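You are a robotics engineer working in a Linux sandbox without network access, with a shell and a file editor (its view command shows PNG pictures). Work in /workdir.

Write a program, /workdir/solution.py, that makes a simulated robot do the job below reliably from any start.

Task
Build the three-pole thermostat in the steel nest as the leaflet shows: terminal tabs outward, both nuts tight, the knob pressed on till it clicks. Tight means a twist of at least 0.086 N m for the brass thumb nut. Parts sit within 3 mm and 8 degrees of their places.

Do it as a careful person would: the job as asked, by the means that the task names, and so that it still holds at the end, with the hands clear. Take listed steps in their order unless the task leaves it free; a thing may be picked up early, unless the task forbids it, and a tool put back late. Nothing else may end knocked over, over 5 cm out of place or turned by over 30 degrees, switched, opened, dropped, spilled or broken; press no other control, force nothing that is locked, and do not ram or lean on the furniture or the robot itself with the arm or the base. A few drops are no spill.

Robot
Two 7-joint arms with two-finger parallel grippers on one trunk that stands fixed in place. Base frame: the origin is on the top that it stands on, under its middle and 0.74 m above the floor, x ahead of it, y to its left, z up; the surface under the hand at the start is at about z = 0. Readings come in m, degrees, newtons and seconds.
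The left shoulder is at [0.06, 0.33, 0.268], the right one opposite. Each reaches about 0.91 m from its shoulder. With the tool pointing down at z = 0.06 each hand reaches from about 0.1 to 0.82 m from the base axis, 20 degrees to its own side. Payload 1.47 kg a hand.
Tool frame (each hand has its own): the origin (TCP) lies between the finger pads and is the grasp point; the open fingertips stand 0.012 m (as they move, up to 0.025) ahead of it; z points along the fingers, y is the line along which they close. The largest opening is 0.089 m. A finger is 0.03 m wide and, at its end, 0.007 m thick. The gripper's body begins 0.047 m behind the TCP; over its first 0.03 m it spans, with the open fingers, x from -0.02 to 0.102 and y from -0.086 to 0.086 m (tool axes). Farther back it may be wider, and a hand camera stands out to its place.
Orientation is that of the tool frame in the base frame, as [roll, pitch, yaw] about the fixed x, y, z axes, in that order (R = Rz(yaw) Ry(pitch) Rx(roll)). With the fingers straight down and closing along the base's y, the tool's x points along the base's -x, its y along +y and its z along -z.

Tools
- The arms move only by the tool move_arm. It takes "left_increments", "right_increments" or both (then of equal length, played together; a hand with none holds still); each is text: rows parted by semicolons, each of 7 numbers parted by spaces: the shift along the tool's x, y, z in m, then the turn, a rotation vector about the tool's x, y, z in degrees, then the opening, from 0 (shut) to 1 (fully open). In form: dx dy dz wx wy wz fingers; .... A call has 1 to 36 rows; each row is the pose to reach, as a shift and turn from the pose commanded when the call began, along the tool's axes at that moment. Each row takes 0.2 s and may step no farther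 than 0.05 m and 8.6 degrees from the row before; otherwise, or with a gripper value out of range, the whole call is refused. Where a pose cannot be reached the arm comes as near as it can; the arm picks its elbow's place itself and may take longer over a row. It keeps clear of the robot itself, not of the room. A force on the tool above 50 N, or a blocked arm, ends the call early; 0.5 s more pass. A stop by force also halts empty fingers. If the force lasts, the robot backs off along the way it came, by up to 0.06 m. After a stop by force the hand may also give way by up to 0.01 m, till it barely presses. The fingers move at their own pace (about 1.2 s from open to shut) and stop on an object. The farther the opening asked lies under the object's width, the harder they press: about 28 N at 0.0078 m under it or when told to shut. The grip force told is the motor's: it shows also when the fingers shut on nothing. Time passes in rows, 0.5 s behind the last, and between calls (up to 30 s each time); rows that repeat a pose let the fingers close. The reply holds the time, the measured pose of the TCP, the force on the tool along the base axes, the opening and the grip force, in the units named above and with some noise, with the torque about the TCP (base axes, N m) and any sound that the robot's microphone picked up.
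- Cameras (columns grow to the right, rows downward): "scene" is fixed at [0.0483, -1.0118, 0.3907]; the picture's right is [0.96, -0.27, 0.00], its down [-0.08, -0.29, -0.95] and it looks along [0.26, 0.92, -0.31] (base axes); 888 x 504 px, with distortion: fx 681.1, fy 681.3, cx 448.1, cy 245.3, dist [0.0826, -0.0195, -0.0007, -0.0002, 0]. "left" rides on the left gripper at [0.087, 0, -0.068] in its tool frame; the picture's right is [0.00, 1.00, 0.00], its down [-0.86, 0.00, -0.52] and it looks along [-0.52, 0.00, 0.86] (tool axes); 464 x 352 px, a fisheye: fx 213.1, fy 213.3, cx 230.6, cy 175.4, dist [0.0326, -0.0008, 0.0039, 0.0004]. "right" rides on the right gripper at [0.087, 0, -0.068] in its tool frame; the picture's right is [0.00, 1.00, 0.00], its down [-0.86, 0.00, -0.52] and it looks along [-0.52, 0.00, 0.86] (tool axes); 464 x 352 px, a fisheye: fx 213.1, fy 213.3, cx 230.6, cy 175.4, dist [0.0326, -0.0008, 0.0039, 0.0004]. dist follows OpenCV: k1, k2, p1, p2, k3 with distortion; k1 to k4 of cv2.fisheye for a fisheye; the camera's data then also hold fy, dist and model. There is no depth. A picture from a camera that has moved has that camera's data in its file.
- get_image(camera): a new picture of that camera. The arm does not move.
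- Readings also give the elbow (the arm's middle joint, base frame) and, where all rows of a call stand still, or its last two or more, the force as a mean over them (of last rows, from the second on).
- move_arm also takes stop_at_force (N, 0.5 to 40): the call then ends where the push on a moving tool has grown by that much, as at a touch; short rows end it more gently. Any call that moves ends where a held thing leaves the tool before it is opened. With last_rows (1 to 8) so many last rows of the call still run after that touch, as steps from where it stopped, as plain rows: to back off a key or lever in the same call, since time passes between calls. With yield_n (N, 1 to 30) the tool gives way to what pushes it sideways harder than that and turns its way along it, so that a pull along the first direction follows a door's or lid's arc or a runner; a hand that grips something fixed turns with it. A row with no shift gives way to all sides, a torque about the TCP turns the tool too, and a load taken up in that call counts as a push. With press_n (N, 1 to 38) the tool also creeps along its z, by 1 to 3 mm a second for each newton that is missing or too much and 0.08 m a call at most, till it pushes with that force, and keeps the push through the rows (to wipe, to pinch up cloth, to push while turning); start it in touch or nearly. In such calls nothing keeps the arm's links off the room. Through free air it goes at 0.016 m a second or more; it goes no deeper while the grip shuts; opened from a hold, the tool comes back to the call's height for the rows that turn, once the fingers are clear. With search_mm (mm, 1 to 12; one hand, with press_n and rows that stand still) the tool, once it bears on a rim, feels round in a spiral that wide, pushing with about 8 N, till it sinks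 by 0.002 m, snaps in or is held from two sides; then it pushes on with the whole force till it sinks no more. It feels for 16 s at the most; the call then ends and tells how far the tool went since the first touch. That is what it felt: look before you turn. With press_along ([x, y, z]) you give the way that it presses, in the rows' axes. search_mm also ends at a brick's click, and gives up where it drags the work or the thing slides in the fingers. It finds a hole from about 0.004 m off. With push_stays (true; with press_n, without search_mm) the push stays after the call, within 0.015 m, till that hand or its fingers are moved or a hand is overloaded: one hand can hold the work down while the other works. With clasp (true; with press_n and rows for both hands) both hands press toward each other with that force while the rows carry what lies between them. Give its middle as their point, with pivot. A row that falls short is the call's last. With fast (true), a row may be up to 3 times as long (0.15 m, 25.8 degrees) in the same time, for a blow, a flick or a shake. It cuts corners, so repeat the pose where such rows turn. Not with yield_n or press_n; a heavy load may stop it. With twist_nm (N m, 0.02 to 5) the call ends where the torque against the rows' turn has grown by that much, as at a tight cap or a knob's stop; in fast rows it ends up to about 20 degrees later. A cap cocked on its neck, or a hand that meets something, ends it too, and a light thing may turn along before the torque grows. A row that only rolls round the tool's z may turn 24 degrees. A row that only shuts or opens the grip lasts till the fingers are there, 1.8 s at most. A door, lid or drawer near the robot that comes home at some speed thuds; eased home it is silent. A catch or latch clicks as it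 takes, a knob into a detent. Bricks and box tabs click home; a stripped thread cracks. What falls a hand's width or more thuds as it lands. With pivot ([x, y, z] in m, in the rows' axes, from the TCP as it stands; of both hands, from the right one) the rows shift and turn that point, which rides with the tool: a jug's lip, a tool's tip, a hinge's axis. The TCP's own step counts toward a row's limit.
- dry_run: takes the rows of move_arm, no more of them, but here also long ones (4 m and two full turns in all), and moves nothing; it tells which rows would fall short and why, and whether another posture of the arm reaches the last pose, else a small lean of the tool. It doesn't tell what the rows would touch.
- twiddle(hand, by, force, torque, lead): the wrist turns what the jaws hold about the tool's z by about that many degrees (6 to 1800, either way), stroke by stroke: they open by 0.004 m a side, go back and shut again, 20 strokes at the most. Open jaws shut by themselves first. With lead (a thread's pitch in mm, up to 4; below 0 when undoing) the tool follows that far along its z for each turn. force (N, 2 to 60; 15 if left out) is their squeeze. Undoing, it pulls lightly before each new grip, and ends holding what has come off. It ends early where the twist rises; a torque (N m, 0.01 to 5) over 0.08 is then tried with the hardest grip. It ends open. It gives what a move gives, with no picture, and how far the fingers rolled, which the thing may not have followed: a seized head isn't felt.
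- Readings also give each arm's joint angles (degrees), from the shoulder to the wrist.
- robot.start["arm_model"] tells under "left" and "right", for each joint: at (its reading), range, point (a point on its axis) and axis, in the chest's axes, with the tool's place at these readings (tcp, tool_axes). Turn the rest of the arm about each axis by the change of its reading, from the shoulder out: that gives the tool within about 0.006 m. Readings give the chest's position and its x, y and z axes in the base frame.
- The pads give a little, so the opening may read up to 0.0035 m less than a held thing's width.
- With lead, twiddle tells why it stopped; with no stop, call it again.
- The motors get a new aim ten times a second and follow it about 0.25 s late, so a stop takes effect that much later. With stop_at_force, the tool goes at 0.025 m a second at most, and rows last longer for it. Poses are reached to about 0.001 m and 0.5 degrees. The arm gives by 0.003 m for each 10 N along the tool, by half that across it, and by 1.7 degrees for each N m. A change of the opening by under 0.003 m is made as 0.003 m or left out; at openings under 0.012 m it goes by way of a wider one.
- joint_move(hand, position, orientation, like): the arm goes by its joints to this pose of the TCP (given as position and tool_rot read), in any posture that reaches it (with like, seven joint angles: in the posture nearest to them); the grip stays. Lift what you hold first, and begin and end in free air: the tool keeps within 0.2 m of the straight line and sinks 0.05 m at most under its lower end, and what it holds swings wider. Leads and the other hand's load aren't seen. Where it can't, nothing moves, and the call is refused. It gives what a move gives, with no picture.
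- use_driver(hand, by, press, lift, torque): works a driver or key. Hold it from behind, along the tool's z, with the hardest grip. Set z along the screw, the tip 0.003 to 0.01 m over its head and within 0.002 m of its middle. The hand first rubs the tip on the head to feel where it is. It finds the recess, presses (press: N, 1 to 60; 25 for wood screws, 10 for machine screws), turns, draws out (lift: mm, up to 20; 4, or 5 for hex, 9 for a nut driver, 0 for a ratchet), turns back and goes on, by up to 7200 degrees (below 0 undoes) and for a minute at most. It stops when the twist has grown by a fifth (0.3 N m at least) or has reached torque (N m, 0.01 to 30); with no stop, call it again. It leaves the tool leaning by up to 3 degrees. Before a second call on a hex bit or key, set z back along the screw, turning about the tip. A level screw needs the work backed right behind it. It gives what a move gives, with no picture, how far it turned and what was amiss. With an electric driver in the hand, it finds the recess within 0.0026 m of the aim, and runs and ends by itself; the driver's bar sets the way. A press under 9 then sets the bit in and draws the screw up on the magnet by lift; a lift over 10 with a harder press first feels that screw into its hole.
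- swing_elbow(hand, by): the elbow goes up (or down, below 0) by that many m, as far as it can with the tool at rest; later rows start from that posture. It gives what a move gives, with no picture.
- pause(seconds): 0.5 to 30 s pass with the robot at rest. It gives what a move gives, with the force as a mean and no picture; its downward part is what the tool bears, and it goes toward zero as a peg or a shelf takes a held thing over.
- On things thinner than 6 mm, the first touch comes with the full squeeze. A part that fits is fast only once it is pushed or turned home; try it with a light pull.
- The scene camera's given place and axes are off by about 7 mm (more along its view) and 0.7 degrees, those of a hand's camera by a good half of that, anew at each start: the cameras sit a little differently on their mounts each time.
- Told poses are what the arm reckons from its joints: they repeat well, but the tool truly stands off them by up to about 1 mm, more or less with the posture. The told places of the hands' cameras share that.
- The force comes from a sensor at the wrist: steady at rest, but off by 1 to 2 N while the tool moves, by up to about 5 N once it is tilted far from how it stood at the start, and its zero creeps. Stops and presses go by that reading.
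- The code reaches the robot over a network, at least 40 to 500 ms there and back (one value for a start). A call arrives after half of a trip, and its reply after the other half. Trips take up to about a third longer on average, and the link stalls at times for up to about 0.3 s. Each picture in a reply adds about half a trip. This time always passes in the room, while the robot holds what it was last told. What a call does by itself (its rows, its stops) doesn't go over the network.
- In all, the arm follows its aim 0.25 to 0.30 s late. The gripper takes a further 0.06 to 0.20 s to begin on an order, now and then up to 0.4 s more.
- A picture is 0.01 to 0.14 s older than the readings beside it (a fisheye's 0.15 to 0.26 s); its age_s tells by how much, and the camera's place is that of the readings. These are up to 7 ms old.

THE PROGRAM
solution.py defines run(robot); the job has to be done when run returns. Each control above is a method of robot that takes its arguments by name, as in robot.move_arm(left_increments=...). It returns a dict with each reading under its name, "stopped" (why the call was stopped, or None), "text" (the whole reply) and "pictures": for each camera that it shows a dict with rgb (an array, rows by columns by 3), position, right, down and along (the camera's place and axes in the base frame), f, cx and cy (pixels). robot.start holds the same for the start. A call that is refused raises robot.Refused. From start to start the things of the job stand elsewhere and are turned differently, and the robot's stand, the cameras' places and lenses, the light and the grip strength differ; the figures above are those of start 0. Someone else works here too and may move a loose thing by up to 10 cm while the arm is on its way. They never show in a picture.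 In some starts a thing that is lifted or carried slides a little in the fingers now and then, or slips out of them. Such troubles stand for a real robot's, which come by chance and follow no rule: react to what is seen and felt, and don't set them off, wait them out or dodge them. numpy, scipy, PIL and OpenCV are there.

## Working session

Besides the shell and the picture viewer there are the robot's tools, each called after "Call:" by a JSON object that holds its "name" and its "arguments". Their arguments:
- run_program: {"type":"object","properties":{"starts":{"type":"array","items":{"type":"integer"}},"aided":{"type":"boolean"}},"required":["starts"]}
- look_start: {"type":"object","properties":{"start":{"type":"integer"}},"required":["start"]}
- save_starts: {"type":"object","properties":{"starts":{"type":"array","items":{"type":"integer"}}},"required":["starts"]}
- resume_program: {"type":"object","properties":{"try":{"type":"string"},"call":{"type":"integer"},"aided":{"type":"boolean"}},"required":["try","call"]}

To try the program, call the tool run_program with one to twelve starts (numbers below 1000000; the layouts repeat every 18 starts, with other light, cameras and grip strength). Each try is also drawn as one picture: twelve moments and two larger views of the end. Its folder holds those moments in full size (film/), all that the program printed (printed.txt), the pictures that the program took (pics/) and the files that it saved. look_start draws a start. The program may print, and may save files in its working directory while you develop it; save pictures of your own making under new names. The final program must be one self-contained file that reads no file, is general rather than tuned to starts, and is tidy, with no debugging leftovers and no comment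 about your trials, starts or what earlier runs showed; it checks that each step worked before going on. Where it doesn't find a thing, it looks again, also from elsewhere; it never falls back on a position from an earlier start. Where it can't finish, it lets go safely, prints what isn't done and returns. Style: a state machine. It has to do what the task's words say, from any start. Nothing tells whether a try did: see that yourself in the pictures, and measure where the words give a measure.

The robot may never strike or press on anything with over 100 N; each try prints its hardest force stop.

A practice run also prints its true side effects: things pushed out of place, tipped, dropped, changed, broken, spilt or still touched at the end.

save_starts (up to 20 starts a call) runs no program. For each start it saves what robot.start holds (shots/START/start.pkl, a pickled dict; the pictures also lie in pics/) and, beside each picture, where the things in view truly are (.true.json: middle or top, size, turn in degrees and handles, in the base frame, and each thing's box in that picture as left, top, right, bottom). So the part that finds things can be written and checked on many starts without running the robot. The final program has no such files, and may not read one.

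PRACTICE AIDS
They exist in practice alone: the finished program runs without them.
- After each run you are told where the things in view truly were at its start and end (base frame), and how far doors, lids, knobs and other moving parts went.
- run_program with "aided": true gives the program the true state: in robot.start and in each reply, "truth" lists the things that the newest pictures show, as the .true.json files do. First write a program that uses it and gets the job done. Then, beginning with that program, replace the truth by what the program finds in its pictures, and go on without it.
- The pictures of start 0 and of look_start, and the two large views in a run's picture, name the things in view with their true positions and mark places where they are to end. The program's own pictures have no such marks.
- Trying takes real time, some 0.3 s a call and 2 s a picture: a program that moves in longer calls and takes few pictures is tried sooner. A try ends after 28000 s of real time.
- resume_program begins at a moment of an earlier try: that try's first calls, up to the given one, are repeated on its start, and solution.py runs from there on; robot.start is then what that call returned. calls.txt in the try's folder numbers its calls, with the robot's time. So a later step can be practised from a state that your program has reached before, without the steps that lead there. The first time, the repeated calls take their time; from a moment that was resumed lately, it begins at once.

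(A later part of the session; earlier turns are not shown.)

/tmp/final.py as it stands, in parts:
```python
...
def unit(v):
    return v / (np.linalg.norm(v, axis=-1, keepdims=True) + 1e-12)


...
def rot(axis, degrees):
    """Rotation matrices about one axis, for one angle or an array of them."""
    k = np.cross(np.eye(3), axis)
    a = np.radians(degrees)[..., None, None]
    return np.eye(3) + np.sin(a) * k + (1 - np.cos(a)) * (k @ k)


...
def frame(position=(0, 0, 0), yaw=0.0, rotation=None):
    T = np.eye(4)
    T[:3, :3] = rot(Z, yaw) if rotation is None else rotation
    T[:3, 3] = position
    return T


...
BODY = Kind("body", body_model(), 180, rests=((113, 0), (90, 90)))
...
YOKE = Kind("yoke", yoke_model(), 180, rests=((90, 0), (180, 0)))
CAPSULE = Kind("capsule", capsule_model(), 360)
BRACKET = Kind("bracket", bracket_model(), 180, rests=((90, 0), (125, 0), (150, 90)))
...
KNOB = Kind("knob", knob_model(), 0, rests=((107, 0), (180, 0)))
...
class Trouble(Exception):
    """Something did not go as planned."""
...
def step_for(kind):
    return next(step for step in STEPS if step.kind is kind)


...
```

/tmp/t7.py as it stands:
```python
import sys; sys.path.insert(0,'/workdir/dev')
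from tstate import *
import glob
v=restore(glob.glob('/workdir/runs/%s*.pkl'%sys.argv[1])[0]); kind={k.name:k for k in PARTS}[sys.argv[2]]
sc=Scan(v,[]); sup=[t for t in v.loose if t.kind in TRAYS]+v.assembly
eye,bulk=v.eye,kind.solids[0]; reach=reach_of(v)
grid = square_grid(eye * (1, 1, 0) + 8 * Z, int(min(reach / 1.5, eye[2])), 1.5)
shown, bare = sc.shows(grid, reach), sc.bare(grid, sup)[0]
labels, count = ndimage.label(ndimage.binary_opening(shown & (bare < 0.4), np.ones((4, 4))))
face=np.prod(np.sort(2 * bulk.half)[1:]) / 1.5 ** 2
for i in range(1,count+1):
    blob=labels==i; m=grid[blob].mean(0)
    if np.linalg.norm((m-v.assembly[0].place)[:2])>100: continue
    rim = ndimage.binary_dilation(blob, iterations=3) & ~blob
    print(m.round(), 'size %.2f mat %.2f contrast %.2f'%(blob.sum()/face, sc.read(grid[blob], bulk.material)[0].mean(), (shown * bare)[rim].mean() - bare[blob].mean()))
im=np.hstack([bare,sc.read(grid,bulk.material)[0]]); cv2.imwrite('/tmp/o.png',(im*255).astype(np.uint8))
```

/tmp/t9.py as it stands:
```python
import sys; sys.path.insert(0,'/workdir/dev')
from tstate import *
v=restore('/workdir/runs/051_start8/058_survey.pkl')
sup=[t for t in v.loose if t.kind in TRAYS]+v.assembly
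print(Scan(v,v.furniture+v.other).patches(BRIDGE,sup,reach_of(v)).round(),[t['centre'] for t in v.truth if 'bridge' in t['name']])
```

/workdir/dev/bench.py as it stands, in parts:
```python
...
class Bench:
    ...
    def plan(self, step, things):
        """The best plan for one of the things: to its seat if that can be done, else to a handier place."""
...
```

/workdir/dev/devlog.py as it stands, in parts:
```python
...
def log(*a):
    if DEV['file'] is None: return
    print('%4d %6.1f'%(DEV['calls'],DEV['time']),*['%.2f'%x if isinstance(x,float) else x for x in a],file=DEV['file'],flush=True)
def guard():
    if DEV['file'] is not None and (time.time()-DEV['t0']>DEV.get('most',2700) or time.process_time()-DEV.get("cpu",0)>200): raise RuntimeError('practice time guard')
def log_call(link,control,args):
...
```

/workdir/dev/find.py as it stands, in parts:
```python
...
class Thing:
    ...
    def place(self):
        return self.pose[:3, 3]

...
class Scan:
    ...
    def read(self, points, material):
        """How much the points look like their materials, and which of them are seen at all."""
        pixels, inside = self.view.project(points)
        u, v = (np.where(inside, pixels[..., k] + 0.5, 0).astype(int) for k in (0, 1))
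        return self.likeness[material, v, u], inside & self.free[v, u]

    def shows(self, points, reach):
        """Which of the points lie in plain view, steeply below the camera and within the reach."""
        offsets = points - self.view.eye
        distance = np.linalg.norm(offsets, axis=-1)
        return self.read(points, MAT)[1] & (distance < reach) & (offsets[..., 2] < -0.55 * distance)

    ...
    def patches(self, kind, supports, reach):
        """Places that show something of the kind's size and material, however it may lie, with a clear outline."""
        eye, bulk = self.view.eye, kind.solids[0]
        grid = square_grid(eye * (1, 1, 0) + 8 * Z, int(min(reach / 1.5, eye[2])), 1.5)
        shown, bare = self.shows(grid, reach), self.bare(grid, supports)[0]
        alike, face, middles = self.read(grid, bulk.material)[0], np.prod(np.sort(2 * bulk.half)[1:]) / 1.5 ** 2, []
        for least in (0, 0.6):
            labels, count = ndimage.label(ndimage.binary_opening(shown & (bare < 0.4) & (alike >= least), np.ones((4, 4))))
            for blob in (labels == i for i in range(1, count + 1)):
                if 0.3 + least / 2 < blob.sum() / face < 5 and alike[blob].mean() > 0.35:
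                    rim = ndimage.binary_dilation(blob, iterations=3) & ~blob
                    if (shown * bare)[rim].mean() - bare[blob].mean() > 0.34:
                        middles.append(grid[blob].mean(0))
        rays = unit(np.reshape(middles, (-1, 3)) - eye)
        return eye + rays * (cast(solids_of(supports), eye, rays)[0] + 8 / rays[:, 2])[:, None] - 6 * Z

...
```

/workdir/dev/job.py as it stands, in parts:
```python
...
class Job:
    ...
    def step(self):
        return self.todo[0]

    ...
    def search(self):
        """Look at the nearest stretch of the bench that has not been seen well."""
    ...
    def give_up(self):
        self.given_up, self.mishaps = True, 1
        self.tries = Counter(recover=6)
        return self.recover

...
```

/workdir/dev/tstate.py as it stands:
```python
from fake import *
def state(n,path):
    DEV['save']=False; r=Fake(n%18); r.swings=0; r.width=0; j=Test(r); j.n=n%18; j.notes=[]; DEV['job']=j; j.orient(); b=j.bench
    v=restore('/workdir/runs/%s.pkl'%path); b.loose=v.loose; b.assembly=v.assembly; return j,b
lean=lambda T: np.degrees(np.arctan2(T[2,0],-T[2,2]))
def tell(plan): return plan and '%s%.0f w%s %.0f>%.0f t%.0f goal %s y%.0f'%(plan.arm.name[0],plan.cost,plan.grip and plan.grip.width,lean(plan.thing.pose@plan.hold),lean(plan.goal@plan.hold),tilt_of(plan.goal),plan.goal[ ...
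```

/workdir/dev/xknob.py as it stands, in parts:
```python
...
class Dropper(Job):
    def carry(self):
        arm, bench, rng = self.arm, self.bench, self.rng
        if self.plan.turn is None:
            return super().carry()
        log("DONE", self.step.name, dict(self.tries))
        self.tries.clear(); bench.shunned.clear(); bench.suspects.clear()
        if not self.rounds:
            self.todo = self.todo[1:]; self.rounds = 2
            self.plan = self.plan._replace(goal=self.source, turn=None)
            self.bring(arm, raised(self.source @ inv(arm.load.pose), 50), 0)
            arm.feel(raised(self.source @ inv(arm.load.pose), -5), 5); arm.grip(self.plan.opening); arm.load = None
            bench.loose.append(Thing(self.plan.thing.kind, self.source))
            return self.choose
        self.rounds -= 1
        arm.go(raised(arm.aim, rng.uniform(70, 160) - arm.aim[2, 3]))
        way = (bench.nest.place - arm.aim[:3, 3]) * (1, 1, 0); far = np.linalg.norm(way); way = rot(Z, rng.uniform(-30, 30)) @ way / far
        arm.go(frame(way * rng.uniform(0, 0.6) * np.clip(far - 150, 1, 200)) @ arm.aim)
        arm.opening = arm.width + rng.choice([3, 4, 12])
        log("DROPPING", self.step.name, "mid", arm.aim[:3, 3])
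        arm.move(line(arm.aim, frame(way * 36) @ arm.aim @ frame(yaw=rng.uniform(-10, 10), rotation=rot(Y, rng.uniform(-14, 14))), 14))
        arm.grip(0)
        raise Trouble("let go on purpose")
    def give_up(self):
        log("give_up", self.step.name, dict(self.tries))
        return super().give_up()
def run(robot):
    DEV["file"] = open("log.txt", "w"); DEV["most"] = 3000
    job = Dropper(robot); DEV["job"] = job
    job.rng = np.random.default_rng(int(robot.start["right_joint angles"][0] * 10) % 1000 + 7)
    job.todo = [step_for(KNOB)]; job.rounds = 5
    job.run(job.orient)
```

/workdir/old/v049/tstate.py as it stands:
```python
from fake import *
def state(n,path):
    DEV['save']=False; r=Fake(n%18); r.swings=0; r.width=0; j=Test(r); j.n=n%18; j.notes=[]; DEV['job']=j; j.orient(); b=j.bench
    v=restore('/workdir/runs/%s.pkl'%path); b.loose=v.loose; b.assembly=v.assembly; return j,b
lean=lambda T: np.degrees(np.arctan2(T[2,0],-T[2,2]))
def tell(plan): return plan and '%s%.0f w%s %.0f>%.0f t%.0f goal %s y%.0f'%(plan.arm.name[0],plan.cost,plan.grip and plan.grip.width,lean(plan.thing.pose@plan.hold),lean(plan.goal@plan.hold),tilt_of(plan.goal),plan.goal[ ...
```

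```bash
cd /workdir/dev; cat >> /tmp/t7.py <<'EOF'
alike=sc.read(grid,bulk.material)[0]
labels, count = ndimage.label(ndimage.binary_opening(shown & (bare < 0.4)&(alike>0.6), np.ones((4, 4))))
for i in range(1,count+1):
    blob=labels==i; m=grid[blob].mean(0)
    if np.linalg.norm((m-v.assembly[0].place)[:2])>100: continue
    rim = ndimage.binary_dilation(blob, iterations=3) & ~blob
    print('2nd',m.round(), 'size %.2f mat %.2f contrast %.2f  alike-contrast %.2f'%(blob.sum()/face, alike[blob].mean(), (shown * bare)[rim].mean() - bare[blob].mean(), alike[blob].mean()-alike[rim].mean()))
k=np.unravel_index(np.argmin(np.linalg.norm(grid[...,:2]-v.assembly[0].place[:2],axis=-1)),bare.shape)
im=np.hstack([a[k[0]-50:k[0]+50,k[1]-50:k[1]+50] for a in (bare,alike)]); cv2.imwrite('/tmp/o.png',cv2.resize((im*255).astype(np.uint8),None,fx=3,fy=3))
EOF
python /tmp/t7.py 051_start8/058 bridge
```

```text
[328. -73.   8.] size 5.46 mat 0.39 contrast 0.65
[299. -79.   8.] size 0.33 mat 0.15 contrast 0.58
2nd [334. -70.   8.] size 1.48 mat 0.98 contrast 0.32  alike-contrast 0.45
```

View /tmp/o.png

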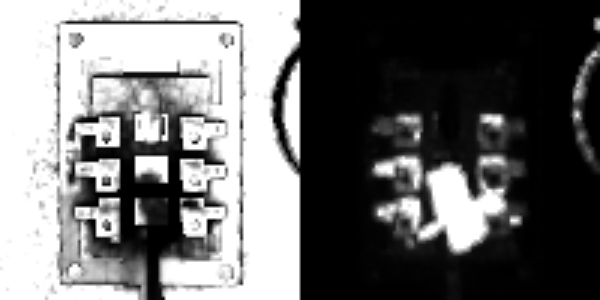

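```bash
cd /workdir/dev; python - <<'EOF'
s=open('find.py').read()
old=s[s.index("        shown, bare = self.shows(grid, reach), self.bare(grid, supports)[0]\n        alike"):s.index("        rays = unit(np.reshape(middles")]
new="""        shown, odd, alike = self.shows(grid, reach), 1 - self.bare(grid, supports)[0], self.read(grid, bulk.material)[0]
        face, middles = np.prod(np.sort(2 * bulk.half)[1:]) / 1.5 ** 2, []
        for marked, least in ((odd, 0.3), (np.minimum(odd, alike), 0.6)):
            labels, count = ndimage.label(ndimage.binary_opening(shown & (marked > 0.6), np.ones((4, 4))))
            for blob in (labels == i for i in range(1, count + 1)):
                if least < blob.sum() / face < 5 and alike[blob].mean() > 0.35:
                    rim = ndimage.binary_dilation(blob, iterations=3) & ~blob
                    if marked[blob].mean() - np.where(shown, marked, 1)[rim].mean() > 0.34:
                        middles.append(grid[blob].mean(0))
"""
open('find.py','w').write(s.replace(old,new))
s=open('xknob.py').read()
s=s.replace("frame(yaw=rng.uniform(-10, 10), rotation=rot(Y, rng.uniform(-14, 14)))","frame(rotation=rot(Z, rng.uniform(-10, 10)) @ rot(Y, rng.uniform(-14, 14)))")
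open('xknob.py','w').write(s)
EOF
python /tmp/t9.py; OMP_NUM_THREADS=1 python /tmp/t8.py /tmp/new.pkl; python build.py exp xknob
```

```text
[[ 430. -168.   -1.]
 [ 432. -169.   -1.]
 [ 333.  -85.   29.]] [[0.465, 0.111, 0.02], [0.457, 0.068, 0.02], [0.331, -0.088, 0.036]]
115 hits 104 with junk 59 near nest 24
```

Call:
{"name": "run_program", "arguments": {"starts": [0,3,5,9,12,17], "aided": true}}

```text
start 0: the program ran to its end; ended at 814 s after 310 calls; force stops 0; side effects: none; picture: runs/052_start0/film.png
truly, at the start (base frame, m): ceramic switch body middle [0.222, 0.233, 0.036], turned -124.0 degrees; brass terminal middle [0.195, 0.076, 0.013], turned -107.0 degrees; brass terminal middle [0.185, 0.032, 0.013], turned -102.0 degrees; brass terminal middle [0.176, -0.011, 0.013], turned -97.0 degrees; brass terminal middle [0.24, 0.065, 0.013], turned -107.0 degrees; brass terminal middle [0.23, 0.022, 0.013], turned -102.0 degrees; brass terminal middle [0.221, -0.021, 0.013], turned -97.0 degrees; contact bridge middle [0.404, 0.064, 0.02], turned -59.0 degrees; contact bridge middle [0.425, 0.025, 0.02], turned -63.0 degrees; contact bridge middle [0.445, -0.013, 0.02], turned -67.0 degrees; pusher yoke middle [0.222, -0.238, 0.005], turned 136.0 degrees; sensor capsule middle [0.492, -0.486, 0.008], turned -2.0 degrees; spindle bracket middle [0.331, -0.487, 0.016], turned -163.0 degrees; brass thumb nut middle [0.334, -0.254, 0.005], turned 84.0 degrees; brass thumb nut middle [0.395, -0.363, 0.005], turned 162.0 degrees; dial knob middle [0.413, -0.23, 0.01], turned 33.0 degrees
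truly, at the end (base frame, m): ceramic switch body middle [0.222, 0.233, 0.036], turned -124.0 degrees; brass terminal middle [0.195, 0.076, 0.013], turned -107.0 degrees; brass terminal middle [0.185, 0.032, 0.013], turned -102.0 degrees; brass terminal middle [0.176, -0.011, 0.013], turned -97.0 degrees; brass terminal middle [0.24, 0.065, 0.013], turned -107.0 degrees; brass terminal middle [0.23, 0.022, 0.013], turned -102.0 degrees; brass terminal middle [0.221, -0.021, 0.013], turned -97.0 degrees; contact bridge middle [0.404, 0.064, 0.02], turned -59.0 degrees; contact bridge middle [0.425, 0.025, 0.02], turned -63.0 degrees; contact bridge middle [0.445, -0.013, 0.02], turned -67.0 degrees; pusher yoke middle [0.222, -0.238, 0.005], turned 136.0 degrees; sensor capsule middle [0.492, -0.486, 0.008], turned -2.0 degrees; spindle bracket middle [0.331, -0.487, 0.016], turned -163.0 degrees; brass thumb nut middle [0.334, -0.254, 0.005], turned 84.0 degrees; brass thumb nut middle [0.395, -0.363, 0.005], turned 162.0 degrees; dial knob middle [0.451, -0.231, 0.01], turned -39.0 degrees
carry: let go on purpose
carry: let go on purpose
carry: let go on purpose
carry: let go on purpose
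carry: let go on purpose
The thermostat is built.

start 3: the program ran to its end; ended at 791 s after 344 calls; force stops 0; side effects: none; picture: runs/052_start3/film.png
truly, at the start (base frame, m): ceramic switch body middle [0.839, -0.09, 0.036], turned 129.0 degrees; brass terminal middle [0.643, 0.054, 0.013], turned 166.0 degrees; brass terminal middle [0.6, 0.061, 0.013], turned 171.0 degrees; brass terminal middle [0.556, 0.069, 0.013], turned 176.0 degrees; brass terminal middle [0.635, 0.008, 0.013], turned 166.0 degrees; brass terminal middle [0.592, 0.016, 0.013], turned 171.0 degrees; brass terminal middle [0.548, 0.024, 0.013], turned 176.0 degrees; contact bridge middle [0.598, -0.128, 0.02], turned -147.0 degrees; contact bridge middle [0.56, -0.15, 0.02], turned -151.0 degrees; contact bridge middle [0.522, -0.172, 0.02], turned -155.0 degrees; pusher yoke middle [0.323, 0.164, 0.005], turned -68.0 degrees; sensor capsule middle [0.262, -0.113, 0.008], turned 92.0 degrees; spindle bracket middle [0.245, 0.0, 0.016], turned 6.0 degrees; brass thumb nut middle [0.135, 0.068, 0.005], turned 117.0 degrees; brass thumb nut middle [0.078, -0.217, 0.005], turned -53.0 degrees; dial knob middle [0.158, 0.237, 0.01], turned -149.0 degrees
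truly, at the end (base frame, m): ceramic switch body middle [0.839, -0.09, 0.036], turned 129.0 degrees; brass terminal middle [0.643, 0.054, 0.013], turned 166.0 degrees; brass terminal middle [0.6, 0.061, 0.013], turned 171.0 degrees; brass terminal middle [0.556, 0.069, 0.013], turned 176.0 degrees; brass terminal middle [0.635, 0.008, 0.013], turned 166.0 degrees; brass terminal middle [0.592, 0.016, 0.013], turned 171.0 degrees; brass terminal middle [0.548, 0.024, 0.013], turned 176.0 degrees; contact bridge middle [0.598, -0.128, 0.02], turned -147.0 degrees; contact bridge middle [0.56, -0.15, 0.02], turned -151.0 degrees; contact bridge middle [0.522, -0.172, 0.02], turned -155.0 degrees; pusher yoke middle [0.323, 0.164, 0.005], turned -68.0 degrees; sensor capsule middle [0.262, -0.113, 0.008], turned 92.0 degrees; spindle bracket middle [0.245, 0.0, 0.016], turned 6.0 degrees; brass thumb nut middle [0.135, 0.068, 0.005], turned 117.0 degrees; brass thumb nut middle [0.078, -0.217, 0.005], turned -53.0 degrees; dial knob middle [0.435, 0.129, 0.01], turned 20.0 degrees
carry: let go on purpose
carry: let go on purpose
carry: stopped in row 5 (left hand): the held thing left the tool; the commanded pose is now the measured one
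carry: let go on purpose
carry: stopped in row 8 (left hand): the held thing left the tool; the commanded pose is now the measured one
carry: let go on purpose
carry: let go on purpose
The thermostat is built.

start 5: the program ran to its end; ended at 1077 s after 470 calls; force stops 0; side effects: none; picture: runs/052_start5/film.png
truly, at the start (base frame, m): ceramic switch body middle [0.157, -0.187, 0.036], turned 30.0 degrees; brass terminal middle [0.267, -0.093, 0.013], turned 1.0 degrees; brass terminal middle [0.311, -0.089, 0.013], turned 6.0 degrees; brass terminal middle [0.356, -0.085, 0.013], turned 11.0 degrees; brass terminal middle [0.263, -0.047, 0.013], turned 1.0 degrees; brass terminal middle [0.307, -0.043, 0.013], turned 6.0 degrees; brass terminal middle [0.351, -0.039, 0.013], turned 11.0 degrees; contact bridge middle [0.249, 0.144, 0.02], turned 30.0 degrees; contact bridge middle [0.288, 0.165, 0.02], turned 26.0 degrees; contact bridge middle [0.327, 0.185, 0.02], turned 22.0 degrees; pusher yoke middle [0.455, 0.124, 0.005], turned 65.0 degrees; sensor capsule middle [0.54, -0.114, 0.008], turned -56.0 degrees; spindle bracket middle [0.79, 0.02, 0.016], turned 52.0 degrees; brass thumb nut middle [0.79, -0.087, 0.005], turned -128.0 degrees; brass thumb nut middle [0.599, 0.034, 0.005], turned -89.0 degrees; dial knob middle [0.697, -0.135, 0.01], turned -13.0 degrees
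truly, at the end (base frame, m): ceramic switch body middle [0.157, -0.187, 0.036], turned 30.0 degrees; brass terminal middle [0.268, -0.094, 0.013], turned 1.0 degrees; brass terminal middle [0.312, -0.09, 0.013], turned 6.0 degrees; brass terminal middle [0.356, -0.087, 0.013], turned 11.0 degrees; brass terminal middle [0.264, -0.048, 0.013], turned 1.0 degrees; brass terminal middle [0.308, -0.044, 0.013], turned 6.0 degrees; brass terminal middle [0.353, -0.041, 0.013], turned 11.0 degrees; contact bridge middle [0.249, 0.144, 0.02], turned 30.0 degrees; contact bridge middle [0.288, 0.165, 0.02], turned 26.0 degrees; contact bridge middle [0.327, 0.185, 0.02], turned 22.0 degrees; pusher yoke middle [0.455, 0.124, 0.005], turned 65.0 degrees; sensor capsule middle [0.54, -0.114, 0.008], turned -56.0 degrees; spindle bracket middle [0.79, 0.02, 0.016], turned 52.0 degrees; brass thumb nut middle [0.79, -0.087, 0.005], turned -128.0 degrees; brass thumb nut middle [0.599, 0.034, 0.005], turned -89.0 degrees; dial knob middle [0.494, -0.259, 0.01], turned 101.0 degrees
carry: let go on purpose
carry: let go on purpose
carry: let go on purpose
carry: let go on purpose
carry: let go on purpose
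The thermostat is built.

start 9: the program ran to its end; ended at 891 s after 394 calls; force stops 0; side effects: none; picture: runs/052_start9/film.png
truly, at the start (base frame, m): ceramic switch body middle [0.327, 0.418, 0.036], turned -55.0 degrees; brass terminal middle [0.261, 0.274, 0.013], turned -101.0 degrees; brass terminal middle [0.255, 0.23, 0.013], turned -96.0 degrees; brass terminal middle [0.25, 0.186, 0.013], turned -91.0 degrees; brass terminal middle [0.306, 0.268, 0.013], turned -101.0 degrees; brass terminal middle [0.301, 0.224, 0.013], turned -96.0 degrees; brass terminal middle [0.295, 0.18, 0.013], turned -91.0 degrees; contact bridge middle [0.582, 0.242, 0.02], turned -95.0 degrees; contact bridge middle [0.576, 0.199, 0.02], turned -99.0 degrees; contact bridge middle [0.57, 0.155, 0.02], turned -103.0 degrees; pusher yoke middle [0.258, 0.014, 0.005], turned 126.0 degrees; sensor capsule middle [0.35, -0.15, 0.008], turned -137.0 degrees; spindle bracket middle [0.521, -0.143, 0.016], turned 34.0 degrees; brass thumb nut middle [0.254, -0.341, 0.005], turned -17.0 degrees; brass thumb nut middle [0.442, -0.271, 0.005], turned 130.0 degrees; dial knob middle [0.377, 0.092, 0.01], turned 179.0 degrees
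truly, at the end (base frame, m): ceramic switch body middle [0.327, 0.418, 0.036], turned -55.0 degrees; brass terminal middle [0.261, 0.274, 0.013], turned -101.0 degrees; brass terminal middle [0.255, 0.23, 0.013], turned -96.0 degrees; brass terminal middle [0.25, 0.186, 0.013], turned -91.0 degrees; brass terminal middle [0.306, 0.268, 0.013], turned -101.0 degrees; brass terminal middle [0.301, 0.224, 0.013], turned -96.0 degrees; brass terminal middle [0.295, 0.18, 0.013], turned -91.0 degrees; contact bridge middle [0.583, 0.241, 0.02], turned -95.0 degrees; contact bridge middle [0.576, 0.199, 0.02], turned -99.0 degrees; contact bridge middle [0.57, 0.155, 0.02], turned -103.0 degrees; pusher yoke middle [0.258, 0.014, 0.005], turned 126.0 degrees; sensor capsule middle [0.35, -0.15, 0.008], turned -137.0 degrees; spindle bracket middle [0.521, -0.143, 0.016], turned 34.0 degrees; brass thumb nut middle [0.254, -0.341, 0.005], turned -17.0 degrees; brass thumb nut middle [0.442, -0.271, 0.005], turned 130.0 degrees; dial knob middle [0.389, 0.146, 0.01], turned 126.0 degrees
carry: let go on purpose
carry: let go on purpose
carry: let go on purpose
carry: let go on purpose
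carry: let go on purpose
carry: stopped in row 8 (left hand): the held thing left the tool; the commanded pose is now the measured one
The thermostat is built.

start 12: the program ran to its end; ended at 793 s after 338 calls; force stops 0; side effects: none; picture: runs/052_start12/film.png
truly, at the start (base frame, m): ceramic switch body middle [0.472, 0.012, 0.036], turned 59.0 degrees; brass terminal middle [0.141, 0.13, 0.013], turned -93.0 degrees; brass terminal middle [0.142, 0.086, 0.013], turned -88.0 degrees; brass terminal middle [0.143, 0.041, 0.013], turned -83.0 degrees; brass terminal middle [0.187, 0.131, 0.013], turned -93.0 degrees; brass terminal middle [0.188, 0.087, 0.013], turned -88.0 degrees; brass terminal middle [0.189, 0.042, 0.013], turned -83.0 degrees; contact bridge middle [0.313, 0.258, 0.02], turned -67.0 degrees; contact bridge middle [0.328, 0.217, 0.02], turned -71.0 degrees; contact bridge middle [0.343, 0.176, 0.02], turned -75.0 degrees; pusher yoke middle [0.419, -0.237, 0.005], turned -173.0 degrees; sensor capsule middle [0.452, -0.126, 0.008], turned -87.0 degrees; spindle bracket middle [0.25, -0.301, 0.016], turned 156.0 degrees; brass thumb nut middle [0.299, -0.134, 0.005], turned 139.0 degrees; brass thumb nut middle [0.062, -0.155, 0.005], turned -123.0 degrees; dial knob middle [0.23, -0.216, 0.01], turned -100.0 degrees
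truly, at the end (base frame, m): ceramic switch body middle [0.472, 0.012, 0.036], turned 59.0 degrees; brass terminal middle [0.141, 0.13, 0.013], turned -93.0 degrees; brass terminal middle [0.142, 0.086, 0.013], turned -88.0 degrees; brass terminal middle [0.143, 0.041, 0.013], turned -83.0 degrees; brass terminal middle [0.187, 0.131, 0.013], turned -93.0 degrees; brass terminal middle [0.188, 0.087, 0.013], turned -88.0 degrees; brass terminal middle [0.189, 0.042, 0.013], turned -83.0 degrees; contact bridge middle [0.313, 0.258, 0.02], turned -67.0 degrees; contact bridge middle [0.328, 0.217, 0.02], turned -71.0 degrees; contact bridge middle [0.343, 0.176, 0.02], turned -75.0 degrees; pusher yoke middle [0.419, -0.237, 0.005], turned -173.0 degrees; sensor capsule middle [0.452, -0.126, 0.008], turned -87.0 degrees; spindle bracket middle [0.25, -0.301, 0.016], turned 156.0 degrees; brass thumb nut middle [0.299, -0.134, 0.005], turned 139.0 degrees; dial knob middle [0.484, 0.19, 0.01], turned -11.0 degrees; bridge tray middle [0.328, 0.217, 0.007], turned -70.0 degrees
carry: let go on purpose
carry: let go on purpose
carry: let go on purpose
carry: let go on purpose
carry: let go on purpose
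The thermostat is built.

start 17: the program ran to its end; ended at 1517 s after 583 calls; force stops 0; side effects: none; picture: runs/052_start17/film.png
truly, at the start (base frame, m): ceramic switch body middle [0.388, 0.384, 0.036], turned 136.0 degrees; brass terminal middle [0.204, 0.105, 0.013], turned -108.0 degrees; brass terminal middle [0.193, 0.062, 0.013], turned -103.0 degrees; brass terminal middle [0.182, 0.019, 0.013], turned -98.0 degrees; brass terminal middle [0.249, 0.094, 0.013], turned -108.0 degrees; brass terminal middle [0.238, 0.051, 0.013], turned -103.0 degrees; brass terminal middle [0.227, 0.008, 0.013], turned -98.0 degrees; contact bridge middle [0.413, 0.186, 0.02], turned -62.0 degrees; contact bridge middle [0.432, 0.146, 0.02], turned -66.0 degrees; contact bridge middle [0.45, 0.106, 0.02], turned -70.0 degrees; pusher yoke middle [0.45, -0.448, 0.005], turned 131.0 degrees; sensor capsule middle [0.391, -0.294, 0.008], turned -91.0 degrees; spindle bracket middle [0.27, -0.292, 0.016], turned 26.0 degrees; brass thumb nut middle [0.271, -0.187, 0.005], turned -109.0 degrees; brass thumb nut middle [0.373, -0.164, 0.005], turned 69.0 degrees; dial knob middle [0.537, -0.066, 0.01], turned 7.0 degrees
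truly, at the end (base frame, m): ceramic switch body middle [0.388, 0.384, 0.036], turned 136.0 degrees; brass terminal middle [0.204, 0.105, 0.013], turned -108.0 degrees; brass terminal middle [0.193, 0.062, 0.013], turned -103.0 degrees; brass terminal middle [0.182, 0.019, 0.013], turned -98.0 degrees; brass terminal middle [0.249, 0.094, 0.013], turned -108.0 degrees; brass terminal middle [0.238, 0.051, 0.013], turned -103.0 degrees; brass terminal middle [0.227, 0.008, 0.013], turned -98.0 degrees; contact bridge middle [0.413, 0.186, 0.02], turned -62.0 degrees; contact bridge middle [0.432, 0.146, 0.02], turned -66.0 degrees; contact bridge middle [0.45, 0.106, 0.02], turned -70.0 degrees; pusher yoke middle [0.45, -0.448, 0.005], turned 131.0 degrees; sensor capsule middle [0.391, -0.294, 0.008], turned -91.0 degrees; spindle bracket middle [0.27, -0.292, 0.016], turned 26.0 degrees; brass thumb nut middle [0.271, -0.187, 0.005], turned -109.0 degrees; brass thumb nut middle [0.373, -0.164, 0.005], turned 69.0 degrees; dial knob middle [0.268, -0.099, 0.01], turned 36.0 degrees
carry: let go on purpose
carry: let go on purpose
carry: let go on purpose
carry: let go on purpose
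carry: let go on purpose
The thermostat is built.
```

```bash
cd /workdir/runs; for s in 0 3 5 9 12 17; do echo -n "$s: "; grep "studied.*|0.[6-9]\|DROPPING\|TROUBLE stopped\|== set_down\|== drag" 052_start$s/log.txt | sed "s/.*DROPPING.*/| D/; s/.*TROUBLE.*/SLIP/; s/.*set_down.*/s/; s/.*drag.*/drag/; s/.*)', \([0-9]*\).*/\1/" | tr '\n' ' '; echo; done
```

```text
0: | D 111 s 1 | D | D | D 180 s 114 s 114 s | D 23 s 
3: s | D | D 107 SLIP 1 | D 180 SLIP 108 s | D | D 180 s 105 s 0 
5: | D 0 | D 112 s 1 | D 180 s 112 s 0 | D 180 s 107 s 0 | D 180 s 111 s 0 
9: | D 25 s | D 180 s 107 s | D 180 s 107 s | D 105 s | D 180 s 108 SLIP 
12: | D 179 s 110 s | D | D 1 | D 179 s 114 s | D 113 s 
17: | D 180 s 111 s 0 | D 106 s 0 | D 180 s 106 s | D 180 s 111 s | D 180 s 114 s 
```

```bash
cd /workdir/runs; python - <<'EOF'
import glob,re
from collections import Counter
C=Counter()
for f in sorted(glob.glob('04[4-9]_start*/log.txt')+glob.glob('05*_start*/log.txt')):
    L=open(f).read().split('\n'); plan=None
    for i,l in enumerate(L):
        m=re.search(r' plan \w+ (\w+)(\*?)\(.*?\) \((?:np.float64\()?([\d.]+)',l)
        if m: plan=m.groups()
        m=re.search(r' width ([\d.]+) tool off \[\s*(\S+)\s+(\S+)\s+(\S+)',l)
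        if m and plan and 'did not get hold' in L[i+1]:
            C[(plan[0]+plan[1],round(float(plan[2])),round(float(m.group(1))), 'blocked' if abs(float(m.group(4)))>2 else '')]+=1
for k,v in sorted(C.items()): print(k,v)
T=Counter()
for f in sorted(glob.glob('04[4-9]_start*/log.txt')+glob.glob('05*_start*/log.txt')):
    for l in open(f):
        if 'TROUBLE' in l: T[re.sub(r'\d+|left|right','',l.split('TROUBLE')[1].strip())[:70]]+=1
for k,v in T.most_common(): print(v,k)
EOF
```

```text
('body*', 54, 63, 'blocked') 10
('body*', 82, 86, 'blocked') 1
('body*', 82, 89, 'blocked') 12
('brac', 40, 0, '') 1
('brac*', 40, 49, 'blocked') 1
('brac*', 86, 89, 'blocked') 2
('caps', 32, 20, 'blocked') 3
('knob*', 40, 37, '') 18
('nut', 16, 0, '') 1
('nut', 16, 20, '') 3
('term', 10, 0, '') 4
('term*', 9, 18, 'blocked') 1
234 let go on purpose
34 stopped in row  ( hand): the held thing  the tool; the commanded pose 
34 no free way for the  hand
23 the fingers did not get hold of the body
18 the fingers did not get hold of the knob
11 the place for the body is not free
10 the  hand does not get there
5 the fingers did not get hold of the terminal
5 the place for the bracket is not free
4 the fingers did not get hold of the bracket
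4 the fingers did not get hold of the nut
3 the fingers did not get hold of the capsule
2 the place for the bridge is not free
1 stopped ( hand): the held thing  the tool; the commanded pose is now t
```

```bash
cd /workdir/dev; sed -n 60,216p arm.py; sed -n 95,179p space.py
```

```text
        self.column, self.rest, self.parked = column_model(*self.chain.shoulder), self.joints, True

    def reading(self, key):
        return np.array(self.link.latest[f"{self.name}_{key}"], float)

    @property
    def pose(self):
        turn = Rotation.from_euler("xyz", self.reading("tool_rot"), degrees=True)
        return frame(self.reading("position") * 1000, rotation=turn.as_matrix())

    @property
    def joints(self):
        return self.reading("joint angles")

    @property
    def width(self):
        return float(self.reading("gripper_width")) * 1000

    @property
    def force(self):
        return self.reading("wrist_force")

    def limbs(self, joints):
        """The upper arm, the forearm with its outward bulges at both ends, and the wrist as solids."""
        links, points = self.chain.links(joints), self.chain.points
        elbow, wrist, flange = (apply(links[j], points[j]) for j in (3, 4, 6))
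        shoulder, along = points[0] + 170 * unit(elbow - points[0]), unit(wrist - elbow)
        upper, lower = (np.sign(points[0, 1]) * links[j][:3, 1] for j in (3, 4))
        return [rod("unknown", 130, shoulder, elbow + 60 * unit(elbow - shoulder)),
                rod("unknown", 95, elbow + 62 * upper - 45 * along, elbow + 62 * upper + 130 * along),
                rod("unknown", 80, wrist + 48 * lower - 110 * along, wrist + 48 * lower + 35 * along),
                rod("unknown", 140, elbow, wrist + 45 * along), rod("unknown", 130, wrist, flange)]

    def solids(self, joints):
        return self.column + self.limbs(joints) + placed(hand_volume(FULL_OPENING), self.chain.forward(joints))

    def follow(self, poses, **options):
        """Play the poses as rows; returns why the motion was stopped, or None."""
        for first in range(0, len(poses), 22):
            rows, before = line(self.aim, poses[first], LONGEST_STEP) + poses[first + 1:first + 22], self.aim
            numbers = [[*(to_twist(inv(before) @ T) / (1000, 1000, 1000, 1, 1, 1)), self.opening / FULL_OPENING]
                       for T in rows]
            text = ";".join(" ".join(f"{value:.5f}" for value in row) for row in numbers)
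            stopped = self.link.call("move_arm", **{f"{self.name}_increments": text}, **options)
            if stopped and "row's line" not in stopped:
                self.aim = self.pose
                return stopped
            if stopped or "press_n" in options:
                way = unit((rows[-1] - before)[:3, 3]) if stopped else before[:3, 2]
                self.aim = frame(way * (way @ (self.pose - before)[:3, 3])) @ before
                return stopped
            self.aim = rows[-1]
            if apart(before, self.aim)[0] > 3:
                self.track()
        return None

    def track(self):
        """Rows count from the commanded pose, which is not told: keep the idea of it near the readings."""
        distance, angle = apart(self.aim, self.pose)
        gain = 0.3 if distance < 2.2 and angle < 1.5 else 1.0
        self.aim = self.aim @ from_twist(gain * to_twist(inv(self.aim) @ self.pose))

    def move(self, poses):
        """Play the poses through free air and come to rest."""
        stopped = self.follow(poses + poses[-1:] * 2)
        if stopped:
            raise Trouble(stopped)

    def go(self, target):
        self.move(line(self.aim, target, CARRYING_STEP if self.load else FREE_STEP))

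    def feel(self, target, force, step=1.5):
        """Move slowly to the target, or till the push has grown by the force; tells whether it touched."""
        return self.follow(line(self.aim, target, step) + [target], stop_at_force=force) is not None

    def press(self, force):
        """Push along the fingers for a moment and ease off again; returns the pose under the push."""
        self.follow([self.aim] * 4, press_n=force)
        pushed, eased = self.pose, self.aim
        self.aim = eased @ frame(GIVE * force * Z)
        self.follow([eased] * 2)
        return pushed

    def grip(self, opening):
        self.opening = float(np.clip(opening, 0, FULL_OPENING))
        self.follow([self.aim] * 3)

    def use(self, control, **arguments):
        """Use a control that leaves the hand at a pose of its own choosing."""
        stopped = self.link.call(control, hand=self.name, **arguments)
        self.aim = self.pose
        return stopped

    def lift_elbow(self, posture):
        """Rows leave the elbow to the arm, which lets it sink to one side: bring it up to where the posture has it."""
        planned, actual = (apply(self.chain.links(q)[3], self.chain.points[3])[2] for q in (posture, self.joints))
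        if planned > actual + 15:
            log("elbow", planned - actual, self.joints.round())  #dev
            stopped = self.link.call("swing_elbow", hand=self.name, by=float(planned - actual) / 1000)
            log("elbow now", stopped, self.joints.round(), apart(self.aim, self.pose))  #dev
            if stopped:
                raise Trouble(stopped)
            self.track()

    def swing(self, target, posture):
        """Go by the joints to a posture at the target; tells whether the robot knew a way there."""
        angles = Rotation.from_matrix(target[:3, :3]).as_euler("xyz", degrees=True)
        try:
            stopped = self.use("joint_move", position=(target[:3, 3] / 1000).tolist(), orientation=angles.tolist(),
                               like=posture.tolist())
        except Trouble as t:  #dev
            log("swing refused", t)  #dev
            return False  #dev
        except Trouble:
            return False
        if stopped:
            raise Trouble(stopped)
        self.aim = target
        self.track()
        return True

    def turn_wrist(self, angle):
        """Turn the last joint and no other."""
        posture = self.joints + (0, 0, 0, 0, 0, 0, angle)
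        self.swing(self.aim @ inv(self.chain.forward(self.joints)) @ self.chain.forward(posture), posture)

    def view_of(self, picture):
        return View(picture, self.pose, self.mount, finger_model(self.width) + knuckle_model(self.width))

    def look(self):
        reply = self.link.robot.get_image(camera=self.name)
        view = self.view_of(reply["pictures"][self.name])
        keep(view, self, reply.get("truth"))  #dev
        return view

    def calibrate(self, background):
        """Find how the camera sits on its mount from the fingers' outline at three openings."""
        views, twist = [], np.zeros(6)
        for opening in (FULL_OPENING, 56, 24):
            self.grip(opening)
            views.append((self.look(), self.width))
        for reach in (14, 10, 7, 5, 4, 3, 2, 2):
            levers, measures = [], []
            for view, width in views:
                view.pose = view.tool @ self.mount @ from_twist(twist)
                view.hand = placed(knuckle_model(width), view.tool)
                edges = visible_edges(view, placed(finger_model(width), view.tool), background)
                measures.append(measure(view, edges, reach))
                levers.append(-leverage(edges, view.pose))
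            offset, weight = np.hstack(measures)
            twist += robust_step(np.vstack(levers), offset, weight, (4, 4, 4, 0.3, 0.3, 0.3), twist, 0.25 * reach)
        log("cal", self.name, twist, np.mean((abs(offset) < 1) & (weight > 0.1)), len(offset))  #dev
        if np.mean((abs(offset) < 1) & (weight > 0.1)) < 0.7:
            raise Trouble(f"the {self.name} camera does not show the fingers clearly")
        self.mount = self.mount @ from_twist(twist)
        views[-1][0].hand += placed(finger_model(self.width), self.pose)
        return views[-1][0]
        return any(gaps([limb], self.obstacles[1][0], play).min() < play
                   for joints in postures for limb, play in zip(self.arm.limbs(joints), LIMB_PLAY))

    def leads(self, start, joints, end, hand):
        """Whether the hand and the limbs keep clear as the tool goes in a line and the joints follow it."""
        least, upright = np.minimum(self.room_at(joints, hand)[0] - 2, -self.leeway), np.allclose(start[:2], end[:2])
        least[0] = -np.inf if upright else 0
        for pose in line(start, end, 30 if upright else 15):
            options = self.arm.chain.postures(pose, ROLLS)
            if not len(options):
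                return False
            joints = options[np.argmin(np.linalg.norm(options - joints, axis=1))]
            if np.any(self.room_at(joints, hand)[0] < least):
                return False
        return True

    def stops_over(self, tool, hand):
        """Poses above the tool's from which it may travel, with their postures, the lowest first. Where the limbs
        lack the room for the way straight up, it slants away from the shoulder."""
        here, outward = tool is self.arm.aim, unit((tool[:3, 3] - self.arm.chain.shoulder) * (1, 1, 0))
        for rise in sorted({max(0.0, level - lowest(placed(hand, tool))) for level in LEVELS}):
            if here and not rise:
                yield tool, self.arm.joints
                continue
            for slant in (0, 0.7, 1.4):
                stop = frame(rise * (Z + slant * outward)) @ tool
                joints = self.posture(stop)[0]
                way = (tool, self.arm.joints, stop) if here else (stop, joints, tool)
                if joints is not None and self.leads(*way, hand):
                    yield stop, joints
                    break

    def hand(self, opening):
        """The room that the hand takes up with its load, or on its way to the opening."""
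        return hand_volume(self.arm.width) + (self.arm.load.solids if self.arm.load else hand_volume(opening))

    def lift(self, level):
        """Take the hand up to the level, or as near to it as there is room."""
        hand = self.hand(self.arm.width)
        stops = [stop for stop, _ in self.stops_over(self.arm.aim, hand) if lowest(placed(hand, stop)) < level + 1]
        if stops:
            self.arm.go(stops[-1])

    def route(self, goal, hand):
        """The stops of a free way from above the hand to above the goal, if need be with the hand drawn in."""
        pairs = list(product(self.stops_over(self.arm.aim, hand), self.stops_over(goal, hand)))
        pairs.sort(key=lambda pair: np.sort([stop[2, 3] for stop, _ in pair]) @ (1, 3))
        foot = self.arm.chain.shoulder * (1, 1, 0)
        for hub in (None, (370, 300), (370, 180), (280, 360)):
            for first, last in pairs:
                hubs = [pointing_down(foot + hub[0] * unit(T[:3, 3] * (1, 1, 0) - foot) + hub[1] * Z,
                                      yaw_of(T @ frame(rotation=rot(X, 180.0)))) for T, _ in (first, last) if hub]
                stops = [first, *((T, self.posture(T)[0]) for T in hubs), last]
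                if all(q is not None for _, q in stops) and self.is_free([q for _, q in stops], hand):
                    return zip(*stops)
        raise NoWay(f"no free way for the {self.arm.name} hand")

    def travel(self, goal, opening):
        """Take the hand up, across and down to the goal, with the fingers at the opening when it is there."""
        arm, hand = self.arm, self.hand(opening)
        route, postures = self.route(goal, hand)
        if not np.allclose(route[0][:2], arm.aim[:2]) or not np.allclose(route[-1][:2], goal[:2]): log("SLANT", arm.aim[:3, 3], goal[:3, 3])  #dev
        log("route", arm.name, *[T[:3, 3].round() for T in route], postures[-1].round())  #dev
        arm.parked = False
        if apart(route[0], arm.aim)[0] >= 1:
            arm.go(route[0])
        arm.opening = opening
        way = np.concatenate([self.sweep(a, b)[1:] for a, b in zip(postures, postures[1:])])
        poses = np.concatenate([arm.chain.forward(way)[:-1], [route[-1]]])
        for stretch in np.array_split(np.arange(len(way)), len(way) // (STRETCH + 1) + 1):
            if self.is_tight(way[stretch]) and arm.swing(poses[stretch[-1]], way[stretch[-1]]):
                continue
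            stops = poses[stretch[::-1 if arm.load else -2][::-1]]
            arm.move([T for a, b in zip([arm.aim, *stops], stops) for T in line(a, b, LONGEST_STEP)])
            arm.lift_elbow(way[stretch[-1]])
        astray = apart(arm.pose, route[-1])[0] > 4 or abs(arm.joints - postures[-1]).max() > 30
        if astray or self.wrist_height(arm.joints) < 22:
            log("posture off by", (arm.joints - postures[-1]).round(), apart(arm.pose, route[-1]))  #dev
            if self.is_free([arm.joints, postures[-1]], hand, PASSING + 4):
                arm.swing(route[-1], postures[-1])
        if apart(arm.aim, goal)[0] > 1.5:
            arm.go(goal)
        distance, angle = apart(arm.pose, goal)
        if distance > 4 or angle > 3 or self.wrist_height(arm.joints) < 15:
            raise Trouble(f"the {arm.name} hand does not get there")
```

```bash
cd /workdir/dev; python - <<'EOF'
s=open('xknob.py').read()
s=s.replace("""        return super().give_up()
def run""","""        print("gave up on", self.step.name)
        if self.arm.load:
            return super().give_up()
        self.todo.pop(0); self.bench.shunned.clear(); self.bench.suspects.clear(); self.tries.clear(); self.hints = []; self.rounds = 3
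        return self.choose
    def report(self):
        print("stress test over")
def run""")
s=s.replace("self.rounds = 2","self.rounds = 3").replace("job.todo = [step_for(KNOB)]; job.rounds = 5","job.todo = [step_for(k) for k in (CAPSULE, BRACKET, YOKE, BODY)]; job.rounds = 3")
s=s.replace("""        raise Trouble("let go on purpose")""","""        return self.recover""").replace('DEV["most"] = 3000','DEV["most"] = 5400')
s=s.replace("rng.uniform(70, 160)","rng.uniform(95, 160)")
open('xmid.py','w').write(s)
EOF
sed -i 's/time.process_time()-DEV.get("cpu",0)>200/time.process_time()-DEV.get("cpu",0)>400/' devlog.py; python build.py exp xmid
```

```text
(no output)
```

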